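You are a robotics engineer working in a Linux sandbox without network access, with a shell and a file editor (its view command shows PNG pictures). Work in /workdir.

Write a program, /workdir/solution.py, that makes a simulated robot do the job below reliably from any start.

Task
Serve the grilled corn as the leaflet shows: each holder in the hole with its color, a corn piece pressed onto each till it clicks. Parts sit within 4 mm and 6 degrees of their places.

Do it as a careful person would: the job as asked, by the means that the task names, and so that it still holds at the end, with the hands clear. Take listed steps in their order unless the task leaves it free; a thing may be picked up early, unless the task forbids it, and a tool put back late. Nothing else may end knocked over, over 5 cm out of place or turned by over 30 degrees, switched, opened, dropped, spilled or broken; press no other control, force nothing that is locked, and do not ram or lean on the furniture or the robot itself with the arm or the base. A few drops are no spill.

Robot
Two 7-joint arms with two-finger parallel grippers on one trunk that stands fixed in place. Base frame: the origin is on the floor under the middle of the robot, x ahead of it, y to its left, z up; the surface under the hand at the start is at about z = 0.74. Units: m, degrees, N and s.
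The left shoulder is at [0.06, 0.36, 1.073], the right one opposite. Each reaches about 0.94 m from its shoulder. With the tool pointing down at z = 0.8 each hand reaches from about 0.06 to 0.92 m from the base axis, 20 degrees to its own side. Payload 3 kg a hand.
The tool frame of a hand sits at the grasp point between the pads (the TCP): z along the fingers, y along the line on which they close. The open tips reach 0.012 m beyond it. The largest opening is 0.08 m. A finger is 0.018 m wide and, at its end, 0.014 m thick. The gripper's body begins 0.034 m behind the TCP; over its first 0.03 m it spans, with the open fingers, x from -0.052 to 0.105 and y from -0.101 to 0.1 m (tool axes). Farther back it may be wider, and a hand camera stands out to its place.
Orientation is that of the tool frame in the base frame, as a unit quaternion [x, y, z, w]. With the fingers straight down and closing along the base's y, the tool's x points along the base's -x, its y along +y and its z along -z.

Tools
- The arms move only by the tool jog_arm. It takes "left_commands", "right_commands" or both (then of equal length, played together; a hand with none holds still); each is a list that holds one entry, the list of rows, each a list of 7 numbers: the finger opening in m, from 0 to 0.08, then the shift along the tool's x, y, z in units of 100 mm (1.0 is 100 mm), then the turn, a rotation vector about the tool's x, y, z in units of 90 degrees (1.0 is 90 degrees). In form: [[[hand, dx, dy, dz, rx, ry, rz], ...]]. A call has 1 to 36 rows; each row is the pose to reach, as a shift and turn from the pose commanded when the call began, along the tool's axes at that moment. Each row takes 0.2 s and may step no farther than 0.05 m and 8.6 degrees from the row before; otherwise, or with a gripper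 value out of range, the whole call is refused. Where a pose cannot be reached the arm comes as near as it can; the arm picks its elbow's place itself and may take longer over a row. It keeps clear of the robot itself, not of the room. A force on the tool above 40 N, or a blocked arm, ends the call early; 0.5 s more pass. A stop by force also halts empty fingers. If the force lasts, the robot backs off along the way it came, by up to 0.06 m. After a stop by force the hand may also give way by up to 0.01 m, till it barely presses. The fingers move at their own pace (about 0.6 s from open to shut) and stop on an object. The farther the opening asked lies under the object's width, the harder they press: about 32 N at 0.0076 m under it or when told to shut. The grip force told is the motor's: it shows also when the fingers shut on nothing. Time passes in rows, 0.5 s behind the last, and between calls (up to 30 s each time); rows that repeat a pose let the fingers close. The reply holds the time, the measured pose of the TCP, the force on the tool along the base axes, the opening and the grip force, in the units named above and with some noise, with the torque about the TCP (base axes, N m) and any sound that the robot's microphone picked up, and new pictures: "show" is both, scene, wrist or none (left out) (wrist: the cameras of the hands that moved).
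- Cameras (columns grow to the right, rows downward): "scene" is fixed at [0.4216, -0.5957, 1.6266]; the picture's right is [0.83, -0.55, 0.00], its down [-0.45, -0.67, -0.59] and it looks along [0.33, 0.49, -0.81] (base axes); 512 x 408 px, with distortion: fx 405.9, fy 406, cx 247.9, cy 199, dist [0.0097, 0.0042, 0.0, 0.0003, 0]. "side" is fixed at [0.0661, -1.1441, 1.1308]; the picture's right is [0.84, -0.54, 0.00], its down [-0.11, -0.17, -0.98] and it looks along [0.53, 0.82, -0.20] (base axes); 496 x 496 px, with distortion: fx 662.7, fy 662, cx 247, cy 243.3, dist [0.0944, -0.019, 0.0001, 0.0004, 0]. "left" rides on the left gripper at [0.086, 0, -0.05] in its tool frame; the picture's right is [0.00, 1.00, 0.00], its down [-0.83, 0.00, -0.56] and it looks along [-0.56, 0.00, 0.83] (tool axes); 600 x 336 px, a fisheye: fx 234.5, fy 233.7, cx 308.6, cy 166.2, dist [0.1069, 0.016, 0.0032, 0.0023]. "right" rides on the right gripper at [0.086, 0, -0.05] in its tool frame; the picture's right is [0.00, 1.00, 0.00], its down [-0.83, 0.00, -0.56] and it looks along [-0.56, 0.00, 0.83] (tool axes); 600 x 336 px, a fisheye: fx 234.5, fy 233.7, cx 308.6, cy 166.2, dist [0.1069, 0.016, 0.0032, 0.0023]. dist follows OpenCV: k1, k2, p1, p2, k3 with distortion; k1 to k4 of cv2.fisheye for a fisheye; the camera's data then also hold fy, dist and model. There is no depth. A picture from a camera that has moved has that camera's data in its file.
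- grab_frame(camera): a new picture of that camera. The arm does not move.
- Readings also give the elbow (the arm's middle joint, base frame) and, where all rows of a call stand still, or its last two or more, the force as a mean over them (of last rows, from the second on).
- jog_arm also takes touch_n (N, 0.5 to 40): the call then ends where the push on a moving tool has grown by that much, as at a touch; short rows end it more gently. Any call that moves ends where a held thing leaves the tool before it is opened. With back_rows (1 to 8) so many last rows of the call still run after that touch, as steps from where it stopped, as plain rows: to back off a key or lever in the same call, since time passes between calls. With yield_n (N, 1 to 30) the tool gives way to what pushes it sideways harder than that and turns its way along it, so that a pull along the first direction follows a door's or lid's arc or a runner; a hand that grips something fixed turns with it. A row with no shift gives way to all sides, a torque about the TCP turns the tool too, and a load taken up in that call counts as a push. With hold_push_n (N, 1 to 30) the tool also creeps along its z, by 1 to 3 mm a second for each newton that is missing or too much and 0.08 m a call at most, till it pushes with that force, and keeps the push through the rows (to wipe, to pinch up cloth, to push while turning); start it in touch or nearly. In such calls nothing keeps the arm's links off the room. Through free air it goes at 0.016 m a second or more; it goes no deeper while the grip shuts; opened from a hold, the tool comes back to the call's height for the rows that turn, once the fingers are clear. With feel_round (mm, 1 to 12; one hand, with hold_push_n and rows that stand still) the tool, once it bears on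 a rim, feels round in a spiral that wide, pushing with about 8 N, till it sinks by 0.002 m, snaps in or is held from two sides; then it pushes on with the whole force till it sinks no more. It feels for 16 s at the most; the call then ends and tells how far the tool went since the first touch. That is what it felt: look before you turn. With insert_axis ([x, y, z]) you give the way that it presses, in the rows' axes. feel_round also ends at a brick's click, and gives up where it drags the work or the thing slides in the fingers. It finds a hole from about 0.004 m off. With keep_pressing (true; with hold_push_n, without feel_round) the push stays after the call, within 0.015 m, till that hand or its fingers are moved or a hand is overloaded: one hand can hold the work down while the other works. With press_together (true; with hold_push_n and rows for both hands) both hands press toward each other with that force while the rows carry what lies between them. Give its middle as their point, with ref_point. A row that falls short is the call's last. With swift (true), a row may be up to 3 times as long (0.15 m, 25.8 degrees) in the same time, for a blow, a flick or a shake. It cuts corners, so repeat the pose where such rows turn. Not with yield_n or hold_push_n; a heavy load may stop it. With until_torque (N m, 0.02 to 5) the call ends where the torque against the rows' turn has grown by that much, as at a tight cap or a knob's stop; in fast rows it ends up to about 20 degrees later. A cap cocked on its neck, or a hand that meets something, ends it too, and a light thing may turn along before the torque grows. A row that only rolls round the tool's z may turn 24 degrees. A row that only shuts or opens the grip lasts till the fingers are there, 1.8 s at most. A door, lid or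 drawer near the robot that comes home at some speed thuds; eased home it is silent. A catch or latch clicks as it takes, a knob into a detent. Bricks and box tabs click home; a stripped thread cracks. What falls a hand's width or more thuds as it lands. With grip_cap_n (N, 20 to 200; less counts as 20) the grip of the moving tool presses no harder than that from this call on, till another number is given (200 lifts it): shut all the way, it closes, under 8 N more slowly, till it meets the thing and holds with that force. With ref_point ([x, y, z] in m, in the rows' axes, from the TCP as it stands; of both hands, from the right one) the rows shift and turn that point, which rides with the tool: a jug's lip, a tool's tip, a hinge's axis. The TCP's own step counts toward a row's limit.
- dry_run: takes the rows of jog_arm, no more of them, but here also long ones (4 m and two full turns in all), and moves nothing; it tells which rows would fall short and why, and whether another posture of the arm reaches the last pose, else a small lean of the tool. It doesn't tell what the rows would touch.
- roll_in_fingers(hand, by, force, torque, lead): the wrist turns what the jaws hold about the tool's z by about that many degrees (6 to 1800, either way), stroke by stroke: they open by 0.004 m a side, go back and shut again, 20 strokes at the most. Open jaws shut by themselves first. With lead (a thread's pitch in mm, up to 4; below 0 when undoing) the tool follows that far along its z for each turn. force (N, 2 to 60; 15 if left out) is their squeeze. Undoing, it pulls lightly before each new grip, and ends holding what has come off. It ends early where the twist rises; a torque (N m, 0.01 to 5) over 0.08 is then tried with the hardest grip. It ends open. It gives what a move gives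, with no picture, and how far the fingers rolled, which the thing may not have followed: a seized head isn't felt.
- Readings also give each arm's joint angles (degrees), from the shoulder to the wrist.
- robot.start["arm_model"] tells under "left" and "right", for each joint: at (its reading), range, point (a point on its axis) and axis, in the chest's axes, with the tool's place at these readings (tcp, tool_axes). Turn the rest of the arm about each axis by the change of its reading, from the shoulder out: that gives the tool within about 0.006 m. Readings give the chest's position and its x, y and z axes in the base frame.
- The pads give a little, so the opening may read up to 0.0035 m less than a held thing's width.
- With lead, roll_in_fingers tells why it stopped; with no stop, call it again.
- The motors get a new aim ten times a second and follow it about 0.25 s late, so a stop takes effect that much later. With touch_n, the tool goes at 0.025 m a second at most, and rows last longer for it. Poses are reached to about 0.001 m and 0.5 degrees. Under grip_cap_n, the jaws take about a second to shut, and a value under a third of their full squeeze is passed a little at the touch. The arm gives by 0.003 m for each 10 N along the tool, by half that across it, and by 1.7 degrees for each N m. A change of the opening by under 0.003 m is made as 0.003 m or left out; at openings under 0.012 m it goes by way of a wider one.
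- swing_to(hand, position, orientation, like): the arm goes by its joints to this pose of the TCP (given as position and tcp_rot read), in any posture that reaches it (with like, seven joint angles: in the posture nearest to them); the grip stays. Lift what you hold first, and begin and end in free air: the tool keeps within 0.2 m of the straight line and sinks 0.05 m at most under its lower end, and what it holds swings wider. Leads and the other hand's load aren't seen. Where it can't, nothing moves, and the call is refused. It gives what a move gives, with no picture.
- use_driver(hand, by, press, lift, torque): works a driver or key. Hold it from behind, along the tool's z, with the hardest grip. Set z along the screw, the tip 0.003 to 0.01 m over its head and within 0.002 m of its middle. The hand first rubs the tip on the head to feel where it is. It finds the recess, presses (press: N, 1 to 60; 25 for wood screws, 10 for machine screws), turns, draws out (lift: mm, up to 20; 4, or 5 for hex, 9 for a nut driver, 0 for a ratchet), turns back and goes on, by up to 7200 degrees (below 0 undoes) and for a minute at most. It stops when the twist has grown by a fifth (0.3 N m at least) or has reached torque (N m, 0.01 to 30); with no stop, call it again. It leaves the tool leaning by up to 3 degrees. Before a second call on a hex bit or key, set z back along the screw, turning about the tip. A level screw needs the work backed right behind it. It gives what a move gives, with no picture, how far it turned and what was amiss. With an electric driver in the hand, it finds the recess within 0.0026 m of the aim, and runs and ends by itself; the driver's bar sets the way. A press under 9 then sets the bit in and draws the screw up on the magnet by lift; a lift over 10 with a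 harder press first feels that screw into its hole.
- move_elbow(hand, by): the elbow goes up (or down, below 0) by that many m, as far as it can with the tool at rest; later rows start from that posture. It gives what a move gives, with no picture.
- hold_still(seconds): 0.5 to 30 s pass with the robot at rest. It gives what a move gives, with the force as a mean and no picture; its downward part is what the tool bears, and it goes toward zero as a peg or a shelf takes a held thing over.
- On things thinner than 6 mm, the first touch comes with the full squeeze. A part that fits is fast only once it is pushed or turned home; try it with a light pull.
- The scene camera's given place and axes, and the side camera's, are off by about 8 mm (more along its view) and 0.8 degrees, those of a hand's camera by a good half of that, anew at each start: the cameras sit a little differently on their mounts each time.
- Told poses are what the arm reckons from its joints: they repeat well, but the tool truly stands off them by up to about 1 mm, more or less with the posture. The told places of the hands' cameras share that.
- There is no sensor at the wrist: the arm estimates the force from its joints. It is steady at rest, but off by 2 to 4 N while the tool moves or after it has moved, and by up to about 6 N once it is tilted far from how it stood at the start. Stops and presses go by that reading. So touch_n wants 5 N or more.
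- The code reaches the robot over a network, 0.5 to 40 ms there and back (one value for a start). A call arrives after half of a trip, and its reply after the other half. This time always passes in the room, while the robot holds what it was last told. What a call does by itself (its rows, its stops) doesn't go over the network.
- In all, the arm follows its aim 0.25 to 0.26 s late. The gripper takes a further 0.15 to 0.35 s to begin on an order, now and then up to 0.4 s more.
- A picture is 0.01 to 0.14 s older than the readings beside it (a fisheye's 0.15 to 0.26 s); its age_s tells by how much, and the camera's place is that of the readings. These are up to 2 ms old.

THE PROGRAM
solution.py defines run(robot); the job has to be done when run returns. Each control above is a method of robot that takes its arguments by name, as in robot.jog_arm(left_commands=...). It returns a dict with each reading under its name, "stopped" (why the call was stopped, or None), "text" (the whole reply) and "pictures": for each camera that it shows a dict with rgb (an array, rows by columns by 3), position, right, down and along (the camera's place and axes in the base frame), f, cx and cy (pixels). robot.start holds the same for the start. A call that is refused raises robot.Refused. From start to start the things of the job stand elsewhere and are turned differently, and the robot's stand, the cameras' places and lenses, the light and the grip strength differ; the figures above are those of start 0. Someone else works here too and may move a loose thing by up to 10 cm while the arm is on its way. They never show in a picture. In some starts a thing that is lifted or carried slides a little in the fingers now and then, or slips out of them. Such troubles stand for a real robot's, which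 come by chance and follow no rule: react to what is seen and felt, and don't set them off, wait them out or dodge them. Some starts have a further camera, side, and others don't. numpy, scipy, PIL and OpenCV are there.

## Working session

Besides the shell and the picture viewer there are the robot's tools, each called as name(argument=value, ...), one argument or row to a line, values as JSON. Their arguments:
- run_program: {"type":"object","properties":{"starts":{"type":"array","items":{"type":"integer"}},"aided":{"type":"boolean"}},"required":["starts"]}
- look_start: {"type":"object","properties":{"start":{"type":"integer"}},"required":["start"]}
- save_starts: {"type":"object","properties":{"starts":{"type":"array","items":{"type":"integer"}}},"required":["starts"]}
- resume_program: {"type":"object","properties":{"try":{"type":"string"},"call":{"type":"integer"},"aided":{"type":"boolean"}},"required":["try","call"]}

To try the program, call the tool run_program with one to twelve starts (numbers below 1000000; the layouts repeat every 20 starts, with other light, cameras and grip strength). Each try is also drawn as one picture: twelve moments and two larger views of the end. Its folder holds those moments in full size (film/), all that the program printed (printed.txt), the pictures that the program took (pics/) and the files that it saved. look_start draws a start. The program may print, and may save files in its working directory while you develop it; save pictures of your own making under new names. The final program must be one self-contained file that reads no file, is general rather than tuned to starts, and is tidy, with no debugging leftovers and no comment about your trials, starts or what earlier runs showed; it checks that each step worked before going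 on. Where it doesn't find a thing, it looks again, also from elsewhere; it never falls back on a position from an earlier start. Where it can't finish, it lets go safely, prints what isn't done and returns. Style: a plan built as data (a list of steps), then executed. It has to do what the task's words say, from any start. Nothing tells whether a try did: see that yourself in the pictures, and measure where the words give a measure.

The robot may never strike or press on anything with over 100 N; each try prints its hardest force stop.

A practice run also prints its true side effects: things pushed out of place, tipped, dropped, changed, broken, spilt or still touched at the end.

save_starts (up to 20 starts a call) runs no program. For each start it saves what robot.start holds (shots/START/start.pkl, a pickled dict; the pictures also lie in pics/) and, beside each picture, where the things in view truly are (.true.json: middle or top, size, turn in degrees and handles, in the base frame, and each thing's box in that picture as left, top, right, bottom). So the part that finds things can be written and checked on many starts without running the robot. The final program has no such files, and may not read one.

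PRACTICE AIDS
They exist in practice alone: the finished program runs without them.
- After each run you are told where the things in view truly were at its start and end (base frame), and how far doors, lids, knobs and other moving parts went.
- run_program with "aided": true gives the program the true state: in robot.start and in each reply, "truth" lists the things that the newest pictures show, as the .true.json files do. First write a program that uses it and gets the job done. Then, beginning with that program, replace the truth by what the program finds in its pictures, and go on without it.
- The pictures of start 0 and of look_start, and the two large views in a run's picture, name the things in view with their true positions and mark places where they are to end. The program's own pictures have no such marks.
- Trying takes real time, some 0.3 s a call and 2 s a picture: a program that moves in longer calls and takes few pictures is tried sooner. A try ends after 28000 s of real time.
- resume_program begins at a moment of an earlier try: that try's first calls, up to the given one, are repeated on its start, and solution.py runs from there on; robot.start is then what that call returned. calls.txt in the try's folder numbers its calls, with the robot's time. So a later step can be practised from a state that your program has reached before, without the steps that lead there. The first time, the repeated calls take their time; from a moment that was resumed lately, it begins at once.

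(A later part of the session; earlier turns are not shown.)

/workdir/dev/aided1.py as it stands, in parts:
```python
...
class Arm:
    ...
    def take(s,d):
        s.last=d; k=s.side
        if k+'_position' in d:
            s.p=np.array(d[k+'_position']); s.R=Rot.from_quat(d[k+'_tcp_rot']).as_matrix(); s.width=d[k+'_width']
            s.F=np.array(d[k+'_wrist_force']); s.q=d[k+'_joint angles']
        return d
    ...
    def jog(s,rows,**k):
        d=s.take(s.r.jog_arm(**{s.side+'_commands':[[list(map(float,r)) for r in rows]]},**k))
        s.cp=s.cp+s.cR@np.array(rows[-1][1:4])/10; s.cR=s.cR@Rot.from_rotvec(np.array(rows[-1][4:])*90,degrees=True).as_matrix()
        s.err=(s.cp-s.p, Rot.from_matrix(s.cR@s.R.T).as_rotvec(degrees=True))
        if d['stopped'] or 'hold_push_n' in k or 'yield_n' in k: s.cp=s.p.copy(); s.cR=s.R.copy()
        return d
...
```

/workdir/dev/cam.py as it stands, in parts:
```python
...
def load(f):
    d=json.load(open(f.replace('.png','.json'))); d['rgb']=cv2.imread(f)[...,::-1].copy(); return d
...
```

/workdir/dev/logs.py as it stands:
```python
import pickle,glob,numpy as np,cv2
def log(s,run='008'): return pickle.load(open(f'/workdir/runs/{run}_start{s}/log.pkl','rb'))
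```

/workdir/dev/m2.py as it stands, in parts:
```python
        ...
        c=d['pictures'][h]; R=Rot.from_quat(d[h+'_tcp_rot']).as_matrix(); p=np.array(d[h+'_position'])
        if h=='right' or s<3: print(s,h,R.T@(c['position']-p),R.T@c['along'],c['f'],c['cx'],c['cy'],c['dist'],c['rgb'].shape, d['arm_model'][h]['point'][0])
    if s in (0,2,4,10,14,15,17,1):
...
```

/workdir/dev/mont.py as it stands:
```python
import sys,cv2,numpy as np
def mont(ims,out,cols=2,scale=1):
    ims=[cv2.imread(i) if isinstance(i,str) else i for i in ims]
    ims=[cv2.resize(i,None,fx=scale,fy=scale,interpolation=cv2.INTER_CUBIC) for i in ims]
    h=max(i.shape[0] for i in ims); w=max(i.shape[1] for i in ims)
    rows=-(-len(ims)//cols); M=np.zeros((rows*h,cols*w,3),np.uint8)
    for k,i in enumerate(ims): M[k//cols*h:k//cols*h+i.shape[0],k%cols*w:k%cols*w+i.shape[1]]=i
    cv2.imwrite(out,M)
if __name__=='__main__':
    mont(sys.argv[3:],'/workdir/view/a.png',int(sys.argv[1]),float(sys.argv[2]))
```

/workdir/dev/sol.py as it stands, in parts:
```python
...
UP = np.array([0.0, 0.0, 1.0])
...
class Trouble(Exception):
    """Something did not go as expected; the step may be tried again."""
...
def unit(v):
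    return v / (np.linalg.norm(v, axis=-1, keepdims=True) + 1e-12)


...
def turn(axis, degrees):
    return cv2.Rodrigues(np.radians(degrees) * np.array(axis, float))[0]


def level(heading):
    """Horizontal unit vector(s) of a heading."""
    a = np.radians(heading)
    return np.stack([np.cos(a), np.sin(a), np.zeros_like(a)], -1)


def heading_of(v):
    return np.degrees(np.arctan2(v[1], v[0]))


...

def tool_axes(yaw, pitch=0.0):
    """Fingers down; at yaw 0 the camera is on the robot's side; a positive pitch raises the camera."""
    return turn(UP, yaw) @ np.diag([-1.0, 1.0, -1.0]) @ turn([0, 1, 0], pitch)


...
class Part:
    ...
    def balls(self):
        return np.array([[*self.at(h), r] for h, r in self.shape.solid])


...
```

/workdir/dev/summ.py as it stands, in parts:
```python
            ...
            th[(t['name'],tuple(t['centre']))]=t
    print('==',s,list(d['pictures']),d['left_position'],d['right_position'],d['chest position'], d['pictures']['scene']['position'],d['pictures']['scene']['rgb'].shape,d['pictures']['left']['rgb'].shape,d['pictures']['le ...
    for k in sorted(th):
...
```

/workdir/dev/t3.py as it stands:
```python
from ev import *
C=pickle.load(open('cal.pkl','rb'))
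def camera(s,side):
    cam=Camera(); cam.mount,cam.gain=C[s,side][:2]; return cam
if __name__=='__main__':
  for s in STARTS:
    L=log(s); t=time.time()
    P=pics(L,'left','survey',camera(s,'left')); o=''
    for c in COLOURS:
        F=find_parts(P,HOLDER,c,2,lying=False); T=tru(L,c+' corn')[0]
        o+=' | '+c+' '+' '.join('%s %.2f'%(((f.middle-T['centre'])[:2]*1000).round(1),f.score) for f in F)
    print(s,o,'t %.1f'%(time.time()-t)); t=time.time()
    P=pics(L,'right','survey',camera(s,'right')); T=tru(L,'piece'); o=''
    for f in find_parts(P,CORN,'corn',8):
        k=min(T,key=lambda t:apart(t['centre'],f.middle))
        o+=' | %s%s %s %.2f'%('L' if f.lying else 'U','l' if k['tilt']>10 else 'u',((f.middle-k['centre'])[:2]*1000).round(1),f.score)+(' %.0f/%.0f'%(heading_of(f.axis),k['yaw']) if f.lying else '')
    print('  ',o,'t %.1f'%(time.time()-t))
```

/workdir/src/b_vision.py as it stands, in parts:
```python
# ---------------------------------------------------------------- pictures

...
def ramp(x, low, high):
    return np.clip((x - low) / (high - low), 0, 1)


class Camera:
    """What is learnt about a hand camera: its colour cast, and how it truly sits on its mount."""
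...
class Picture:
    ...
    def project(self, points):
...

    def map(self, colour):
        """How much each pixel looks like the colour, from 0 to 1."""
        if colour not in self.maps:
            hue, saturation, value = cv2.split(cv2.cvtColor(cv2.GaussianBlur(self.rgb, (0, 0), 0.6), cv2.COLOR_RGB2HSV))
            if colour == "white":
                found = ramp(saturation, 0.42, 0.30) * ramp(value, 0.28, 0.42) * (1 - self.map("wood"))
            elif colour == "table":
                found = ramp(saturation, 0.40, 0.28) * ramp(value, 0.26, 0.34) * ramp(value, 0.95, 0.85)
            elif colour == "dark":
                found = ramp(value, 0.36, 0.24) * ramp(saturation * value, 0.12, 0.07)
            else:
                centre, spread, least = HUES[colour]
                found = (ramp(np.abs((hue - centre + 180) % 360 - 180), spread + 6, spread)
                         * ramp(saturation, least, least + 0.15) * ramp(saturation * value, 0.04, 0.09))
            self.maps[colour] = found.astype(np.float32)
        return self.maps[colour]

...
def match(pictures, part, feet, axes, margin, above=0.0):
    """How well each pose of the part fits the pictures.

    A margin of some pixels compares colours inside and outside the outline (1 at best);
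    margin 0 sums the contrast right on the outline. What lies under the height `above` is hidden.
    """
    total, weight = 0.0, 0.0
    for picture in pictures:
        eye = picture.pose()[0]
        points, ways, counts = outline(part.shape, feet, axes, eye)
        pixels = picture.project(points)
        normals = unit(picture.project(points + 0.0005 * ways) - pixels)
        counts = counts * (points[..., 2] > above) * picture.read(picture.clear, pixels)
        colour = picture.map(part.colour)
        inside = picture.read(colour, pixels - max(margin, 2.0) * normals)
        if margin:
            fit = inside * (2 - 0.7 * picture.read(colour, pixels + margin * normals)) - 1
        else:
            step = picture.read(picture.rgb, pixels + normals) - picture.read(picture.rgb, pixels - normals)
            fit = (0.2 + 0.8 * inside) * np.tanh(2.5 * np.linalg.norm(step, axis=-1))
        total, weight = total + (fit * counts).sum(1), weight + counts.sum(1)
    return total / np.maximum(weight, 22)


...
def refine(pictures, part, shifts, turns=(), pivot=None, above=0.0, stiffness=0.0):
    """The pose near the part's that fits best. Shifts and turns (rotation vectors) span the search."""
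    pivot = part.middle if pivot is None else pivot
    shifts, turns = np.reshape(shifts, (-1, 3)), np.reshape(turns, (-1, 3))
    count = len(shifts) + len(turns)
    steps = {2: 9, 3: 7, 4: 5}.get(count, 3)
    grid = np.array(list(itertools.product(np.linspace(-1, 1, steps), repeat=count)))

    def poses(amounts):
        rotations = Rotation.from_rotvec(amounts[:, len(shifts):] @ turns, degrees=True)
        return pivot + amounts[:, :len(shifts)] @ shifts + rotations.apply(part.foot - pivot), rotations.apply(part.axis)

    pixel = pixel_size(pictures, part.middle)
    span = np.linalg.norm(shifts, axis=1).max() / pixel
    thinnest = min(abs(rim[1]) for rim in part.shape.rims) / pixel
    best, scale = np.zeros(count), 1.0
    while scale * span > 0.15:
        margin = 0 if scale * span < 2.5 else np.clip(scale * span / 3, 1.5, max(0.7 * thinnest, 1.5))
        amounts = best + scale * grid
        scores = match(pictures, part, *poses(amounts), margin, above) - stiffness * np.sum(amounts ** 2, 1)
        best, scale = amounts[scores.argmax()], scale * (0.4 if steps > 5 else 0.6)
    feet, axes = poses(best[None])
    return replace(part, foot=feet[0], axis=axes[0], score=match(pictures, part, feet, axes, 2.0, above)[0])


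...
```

View /workdir/view/a.png

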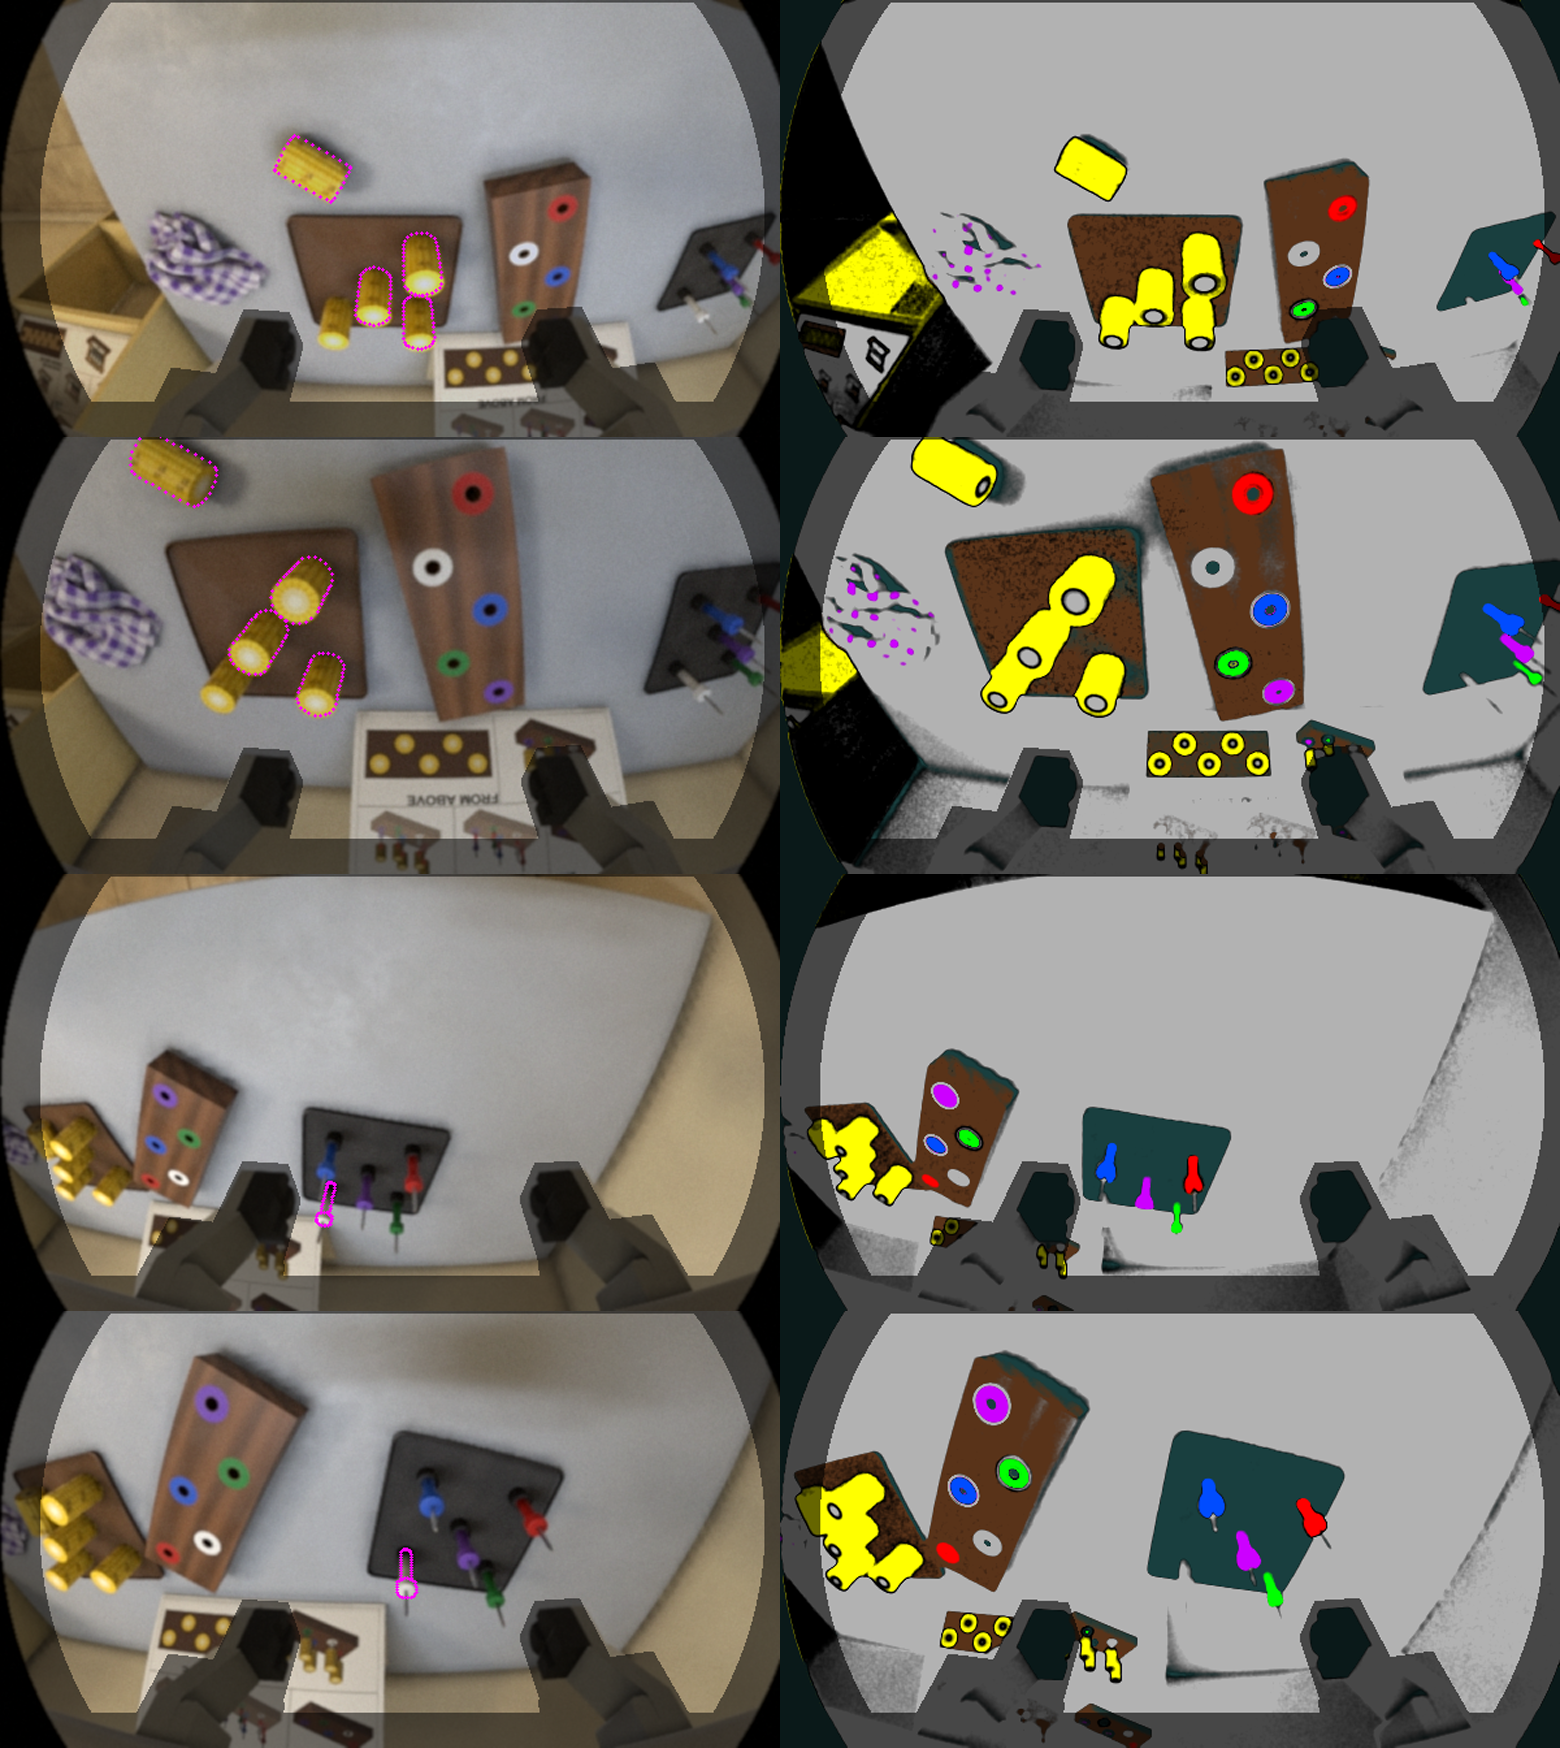

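```bash
cd /workdir/src; python3 - <<'E'
s=open('b_vision.py').read()
old=s[s.index('        colour = picture.map(part.colour)\n'):s.index('        total, weight = total + (fit')]
new='''        colour, offsets = picture.map(part.colour), max(margin, 1.0) * normals
        inside = picture.read(colour, pixels - max(margin, 2.0) * normals)
        contrast = np.linalg.norm(picture.read(picture.rgb, pixels + offsets) - picture.read(picture.rgb, pixels - offsets), axis=-1)
        if margin:
            same = ramp(contrast, 0.3, 0.08) if part.colour == "white" else picture.read(colour, pixels + offsets)
            fit = inside * (2 - 0.7 * same) - 1
        else:
            fit = (0.2 + 0.8 * inside) * np.tanh(2.5 * contrast)
'''
s=s.replace(old,new)
s=s.replace('''    thinnest = min(abs(rim[1]) for rim in part.shape.rims) / pixel
''','''    widest = max(0.7 * min(abs(rim[1]) for rim in part.shape.rims) / pixel, 1.5)
''').replace("np.clip(scale * span / 3, 1.5, max(0.7 * thinnest, 1.5))","np.clip(scale * span / 3, 1.5, widest)").replace("feet, axes, 2.0, above)[0])","feet, axes, min(widest, 3.0), above)[0])")
s=s.replace('''    def map(self, colour):''','''    def hide(self, part):
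        """Leaves the part, which stands in front of other things, out of later matches."""
        for ball in part.balls():
            points = ball[:3] + ball[3] * np.concatenate([level(np.arange(0, 360, 30)), [UP, -UP]])
            cv2.fillConvexPoly(self.clear, cv2.convexHull(self.project(points).round().astype(np.int32)), 0)

    def map(self, colour):''')
s=s.rstrip('\n')+'''


def bore_darkness(picture, centre, normal):
    """How much darker the middle of a corn piece's end face is than the core around it."""
    across = unit(np.cross(normal, picture.pose()[0] - centre))
    a, b = np.meshgrid(*[np.arange(-0.012, 0.0121, 0.001)] * 2)
    points = centre + a[..., None] * across + b[..., None] * np.cross(normal, across)
    light = cv2.GaussianBlur(picture.read(picture.rgb, picture.project(points)).mean(-1), (0, 0), 1.2)
    radius = np.hypot(a, b)
    return 1 - light[radius < 0.005].min() / np.median(light[abs(radius - 0.009) < 0.002])


'''
open('b_vision.py','w').write(s)
E
cat > c_arm.py <<'E'
# ---------------------------------------------------------------- arms

@dataclass(frozen=True)
class Pose:
    tcp: np.ndarray
    yaw: float
    pitch: float = 0.0

    @property
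    def axes(self):
        return tool_axes(self.yaw, self.pitch)

    def raised(self, by):
        return replace(self, tcp=self.tcp + by * UP)

    def backed(self, by):
        return replace(self, tcp=self.tcp - by * self.axes[:, 2])

    def at_height(self, z):
        return replace(self, tcp=at_height(self.tcp, z))

    def towards(self, other, share):
        return Pose(self.tcp + share * (other.tcp - self.tcp), self.yaw + share * (other.yaw - self.yaw),
                    self.pitch + share * (other.pitch - self.pitch))


@dataclass(frozen=True)
class Grip:
    """How a part sits in the hand: its foot in the tool frame, and the pitch at which it is upright."""
    foot: tuple
    lean: float

    @classmethod
    def at(cls, height, lean, short=0.0):
        """The grip at that height on the part, with the TCP stopping short of its axis."""
        return cls(tuple(short * UP - height * cls((), lean).axis), lean)

    @classmethod
    def of(cls, part, tcp, axes):
        axis = part.axis @ axes
        return cls(tuple((part.foot - tcp) @ axes), np.degrees(np.arctan2(axis[0], -axis[2])))

    @property
    def axis(self):
        return np.array([np.sin(np.radians(self.lean)), 0, -np.cos(np.radians(self.lean))])

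    def holding(self, part, tcp, axes):
        return replace(part, foot=tcp + axes @ self.foot, axis=axes @ self.axis)

    def pose(self, part, yaw):
        """The hand's pose on a part, at the yaw nearest to the given one that suits the part's axis."""
        if part.lying:
            yaw += (heading_of(part.axis) - yaw + 90) % 180 - 90
        tilt = np.degrees(np.arctan2(part.axis @ level(yaw), part.axis[2]))
        pitch = (self.lean + tilt + 180) % 360 - 180
        return Pose(part.foot - tool_axes(yaw, pitch) @ self.foot, yaw, pitch)


class Arm:
    def __init__(self, robot, side):
        self.robot, self.side, self.camera = robot, side, Camera()
        model, chest = robot.start["arm_model"][side], np.array(robot.start["chest axes"])
        self.model = {key: np.array(model[key]) @ chest for key in ("point", "axis", "tcp", "tool_axes")}
        for key in ("point", "tcp"):
            self.model[key] += robot.start["chest position"]
        self.zero, self.limits = np.array(model["at"]), np.array(model["range"])
        self.shoulder, self.sense = self.model["point"][0], np.sign(self.model["axis"][0][2])
        self.pose = Pose(np.zeros(3), 0.0)
        self.read(robot.start)
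        self.opening = min(self.width, 0.08)

    # -- what the arm can reach

    def azimuth(self, point):
        return heading_of(point - self.shoulder)

    def forward(self, joints):
        rotation, shift, points, axes = np.eye(3), np.zeros(3), [], []
        for point, axis, angle in zip(self.model["point"], self.model["axis"], joints - self.zero):
            points.append(rotation @ point + shift)
            axes.append(rotation @ axis)
            rotation = rotation @ turn(axis, angle)
            shift = points[-1] - rotation @ point
        return rotation @ self.model["tcp"] + shift, rotation @ self.model["tool_axes"].T, np.array(points), np.array(axes)

    def wrist_for(self, pose):
        """Where the wrist is at a pose with the elbow up; None unless it is well within the joints' ranges."""
        if np.linalg.norm(pose.backed(0.207).tcp - self.shoulder) > 0.8:
            return None
        azimuth, free, goal = self.azimuth(pose.tcp), [0, 1, 3, 4, 5, 6], pose.axes
        joints = np.array([self.sense * azimuth, 25, 0, 100, 0, 55, self.sense * (azimuth - pose.yaw)])
        for _ in range(30):
            tcp, axes, points, joint_axes = self.forward(joints)
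            error = np.concatenate([pose.tcp - tcp, 0.3 * Rotation.from_matrix(goal @ axes.T).as_rotvec()])
            if np.linalg.norm(error) < 0.0005:
                break
            jacobian = np.hstack([np.cross(joint_axes, tcp - points), 0.3 * joint_axes])[free]
            step = np.degrees(np.linalg.solve(jacobian @ jacobian.T + 1e-4 * np.eye(6), jacobian @ error))
            joints[free] += step * min(1, 20 / np.abs(step).max())
        else:
            return None
        within = np.all((joints > self.limits[:, 0] + 10) & (joints < self.limits[:, 1] - 10))
        return points[5] if within and joints[3] > 49 and abs(joints[4]) < 100 and joints[5] > 3 else None

    # -- moving

    def read(self, reply):
        self.tcp, self.width = np.array(reply[self.side + "_position"]), reply[self.side + "_width"]
        self.axes = Rotation.from_quat(reply[self.side + "_tcp_rot"]).as_matrix()
        yaw = self.pose.yaw + (heading_of(self.axes[:, 1]) - 90 - self.pose.yaw + 180) % 360 - 180
        self.pose = Pose(self.tcp, yaw, np.degrees(np.arctan2(self.axes[2, 0], -self.axes[2, 2])))
        return reply

    def jog(self, rows, **options):
        commands = {self.side + "_commands": [[[float(v) for v in (self.opening, *row)] for row in rows]]}
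        try:
            reply = self.read(self.robot.jog_arm(**commands, **options))
        except self.robot.Refused as refusal:
            raise Trouble(f"a move was refused: {refusal}") from refusal
        if "left the tool" in (reply["stopped"] or ""):
            raise Trouble("the part slipped out of the fingers")
        return reply

    def still(self, rows, **options):
        return self.jog([[0] * 6] * rows, **options)

    def slide(self, goal, step=0.035, **options):
        """Goes straight towards a pose until it is there or is stopped; gives the last reply."""
        while True:
            start = self.pose
            turning = np.hypot(goal.yaw - start.yaw, goal.pitch - start.pitch)
            count = int(max(np.linalg.norm(goal.tcp - start.tcp) / step, turning / 7)) + 1
            poses = [start.towards(goal, i / count) for i in range(1, min(count, 24) + 1)]
            reply = self.jog([[*(pose.tcp - self.tcp) @ self.axes * 10,
                               *Rotation.from_matrix(self.axes.T @ pose.axes).as_rotvec(degrees=True) / 90]
                              for pose in poses], **options)
            if reply["stopped"] or count <= 24 or np.linalg.norm(self.tcp - poses[-1].tcp) > 0.02:
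                return reply

    def move(self, goal, within=0.004, step=0.035):
        """Goes to a pose through free air."""
        for _ in range(3):
            stopped = self.slide(goal, step)["stopped"]
            if stopped:
                raise Trouble(f"the {self.side} arm was stopped: {stopped}")
            askew = Rotation.from_matrix(self.axes.T @ goal.axes).magnitude()
            if np.linalg.norm(goal.tcp - self.tcp) < within and askew < 8 * within:
                return
        if np.linalg.norm(goal.tcp - self.tcp) > 0.004 or askew > 0.04:
            raise Trouble(f"the {self.side} arm falls short of a pose")

    def feel_towards(self, goal, force=7, step=0.005):
        """Goes slowly to a pose; tells whether it touched something on the way."""
        return bool(self.slide(goal, step, touch_n=force)["stopped"])

    def fingers(self, opening):
        if opening != self.opening:
            self.opening = opening
            self.still(2)

    def press_down(self, force, rows, **options):
        return self.still(rows, hold_push_n=force, insert_axis=[float(v) for v in -UP @ self.axes], **options)

    def look(self):
        reply = self.still(1, show="wrist")
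        return Picture(reply["pictures"][self.side], self.camera, self.tcp, self.axes, self.width)


E
cd ../dev; python3 t3.py; cat > t5.py <<'E'
from ev import *
class Rb: start=pickle.load(open('../shots/0/start.pkl','rb'))
A={s:Arm(Rb,s) for s in('left','right')}
if __name__=='__main__':
    L=log(16)
    for l in L[::3]:
        a=A[l['side']]; print((a.forward(np.array(l['q']))[0]-l['p'])*1000)
    a=A['right']; t=time.time(); n=0
    for pitch,z in((0,.77),(50,.77),(-25,.77),(-40,.795),(65,.795),(-15,.88),(-22,.88)):
        print('pitch',pitch)
        for r in (.36,.42,.5,.58,.66,.74,.79,.82,.85):
            print('  %.2f'%r,''.join('#' if a.wrist_for(Pose(np.array([.06+r,-.36,z]),y,pitch)) is not None else '.' for y in range(-135,226,15))); n+=25
    print((time.time()-t)/n)
E
python3 t5.py
```

```text
1  | red [ 0.5 -1.7] 0.93 | white [ 0. -1.] 0.85 [34.  -3.2] 0.57 | blue [ 0.3 -1.3] 0.89 | green [-0.3 -1.6] 0.96 | purple [ 1.1 -1.2] 0.95 t 3.3
    | Uu [2.5 0.1] 0.85 | Ll [ 2.1 -0.4] 0.81 147/145 | Uu [ 2.1 -0.6] 0.79 | Uu [ 3.3 -0.7] 0.79 | Uu [ 2.4 -1.5] 0.72 t 4.0
2  | red [-1.4 -1.8] 0.88 | white [-1.1 -1.4] 0.76 [33. -8.] 0.50 | blue [-0.5 -1.4] 0.88 | green [-0.9 -0.9] 0.95 | purple [-0.5 -1.5] 0.94 t 3.8
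    | Ll [-0.6 -1.3] 0.95 118/-60 | Uu [ 0.3 -0.7] 0.89 | Uu [ 1.6 -2.3] 0.83 | Uu [ 0.9 -2.7] 0.80 | Uu [-0.3 -2.7] 0.72 t 3.0
4  | red [-2.2 -0.4] 0.82 | white [-2.7  0.1] 0.78 [30.8  3.8] 0.50 | blue [-1.3  0.4] 0.93 | green [-3.1 -0.2] 0.95 | purple [-1.1  0.6] 0.94 t 3.4
    | Ll [-1.3  1.4] 0.75 56/55 | Uu [ 1.4 -2.3] 0.70 | Uu [ 0.2 -2. ] 0.65 | Uu [ 1.7 -3.1] 0.49 | Uu [ 0.7 -2.9] 0.48 t 4.8
5  | red [-1.7 -1.5] 0.94 | white [-0.6 -1.2] 0.75 [38.  -8.4] 0.61 | blue [-0.4 -1. ] 0.93 | green [-0.9 -1.5] 0.94 | purple [ 0.  -0.8] 0.94 t 3.1
    | Uu [1.4 0.8] 0.93 | Ll [3.9 0.4] 0.87 170/78 | Uu [2.2 3. ] 0.85 | Uu [2.8 1.5] 0.67 | Uu [2.9 2.1] 0.60 t 4.8
9  | red [ 2.6 -1.6] 0.84 | white [ 2.8 -2.3] 0.72 [35.8 -1. ] 0.54 | blue [ 2. -2.] 0.95 | green [ 3.  -2.5] 0.95 | purple [ 3.3 -1.6] 0.95 t 3.1
    | Ll [ 1.4 -1.1] 0.82 120/-59 | Uu [ 0.4 -0.5] 0.79 | Uu [ 0.8 -0.5] 0.77 | Uu [ 1.8 -1.3] 0.67 | Uu [ 2.1 -1.2] 0.63 t 4.5
13  | red [ 1.2 -1.4] 0.92 | white [ 0.3 -1.5] 0.76 [31.4  9.4] 0.49 | blue [ 1.2 -0.8] 0.91 | green [ 1.3 -0.4] 0.96 | purple [ 1.5 -1.5] 0.95 t 2.8
    | Uu [ 2.7 -0.1] 0.90 | Ll [0.9 1.5] 0.88 -2/-9 | Uu [ 1.9 -0.1] 0.77 | Uu [ 3.8 -1.6] 0.68 | Uu [ 3.  -0.7] 0.67 t 3.5
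16  | red [-1.3 -0.9] 0.84 | white [-1.8  0.3] 0.77 [26.8 11.2] 0.52 | blue [-0.6  0.7] 0.87 | green [-1.5 -0.2] 0.96 | purple [-0.7 -0.4] 0.94 t 3.2
    | Uu [ 1.4 -0.3] 0.90 | Ll [2.  0.1] 0.88 108/-70 | Uu [1.8 0. ] 0.87 | Uu [ 2.1 -0.3] 0.86 | Uu [1.6 0.1] 0.76 t 2.4
18  | red [-0.3 -0.4] 0.89 | white [-0.4  0.1] 0.85 [33.2  3.2] 0.54 | blue [-1.   0.3] 0.92 | green [-0.4  0.3] 0.95 | purple [-0.1 -0.2] 0.94 t 3.1
    | Uu [ 0.9 -0.1] 0.90 | Uu [ 0.5 -0.8] 0.86 | Ll [ 1.3 -1.7] 0.82 80/-100 | Uu [ 1.3 -0.8] 0.72 | Uu [ 2.1 -1.2] 0.68 t 4.5
[-0.09  0.21 -0.34]
[ 0.15  0.51 -0.19]
[-0.18  0.34 -0.5 ]
[-0.39  0.15 -0.66]
[0.   0.14 0.65]
[-0.54  0.11 -0.57]
[-0.23 -0.07 -0.62]
[0.3  0.05 0.04]
pitch 0
  0.36 ..#####################..
  0.42 ..#####################..
  0.50 ..#####################..
  0.58 ..#####################..
  0.66 ..#####################..
  0.74 ..#####################..
  0.79 .........................
  0.82 .........................
  0.85 .........................
pitch 50
  0.36 .#################.......
  0.42 .#################.......
  0.50 .#################.......
  0.58 .#################.......
  0.66 .#####.......#####.......
  0.74 ####...........####......
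  0.79 ###.............####.....
  0.82 ##...............###.....
  0.85 #.................###....
pitch -25
  0.36 .............############
  0.42 .............###########.
  0.50 ............############.
  0.58 .......##.##############.
  0.66 .....####.#############..
  0.74 ....#############........
  0.79 ....###########..........
  0.82 ......#######............
  0.85 ........###..............
pitch -40
  0.36 .............############
  0.42 .............############
  0.50 .............###########.
  0.58 ............############.
  0.66 ............#######......
  0.74 .......##.######.........
  0.79 ....#####.#####..........
  0.82 .....####.####...........
  0.85 ......#######............
pitch 65
  0.36 .#################.......
  0.42 .#################.......
  0.50 .#################.......
  0.58 .######.....######.......
  0.66 .####.........####.......
  0.74 .###...........###.......
  0.79 .##.............##.......
  0.82 ##...............##......
  0.85 #.................#......
pitch -15
  0.36 ....#.........#########..
  0.42 ....###################..
  0.50 ....###################..
  0.58 ....###################..
  0.66 ...####################..
  0.74 ...#################.....
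  0.79 ...#############.........
  0.82 ......#######............
  0.85 .........................
pitch -22
  0.36 ..............##########.
  0.42 .....###...#############.
  0.50 .....####.#############..
  0.58 ....###################..
  0.66 ....###################..
  0.74 ...###############.......
  0.79 ....###########..........
  0.82 .....#########...........
  0.85 .......#####.............
0.009471360009814066
```

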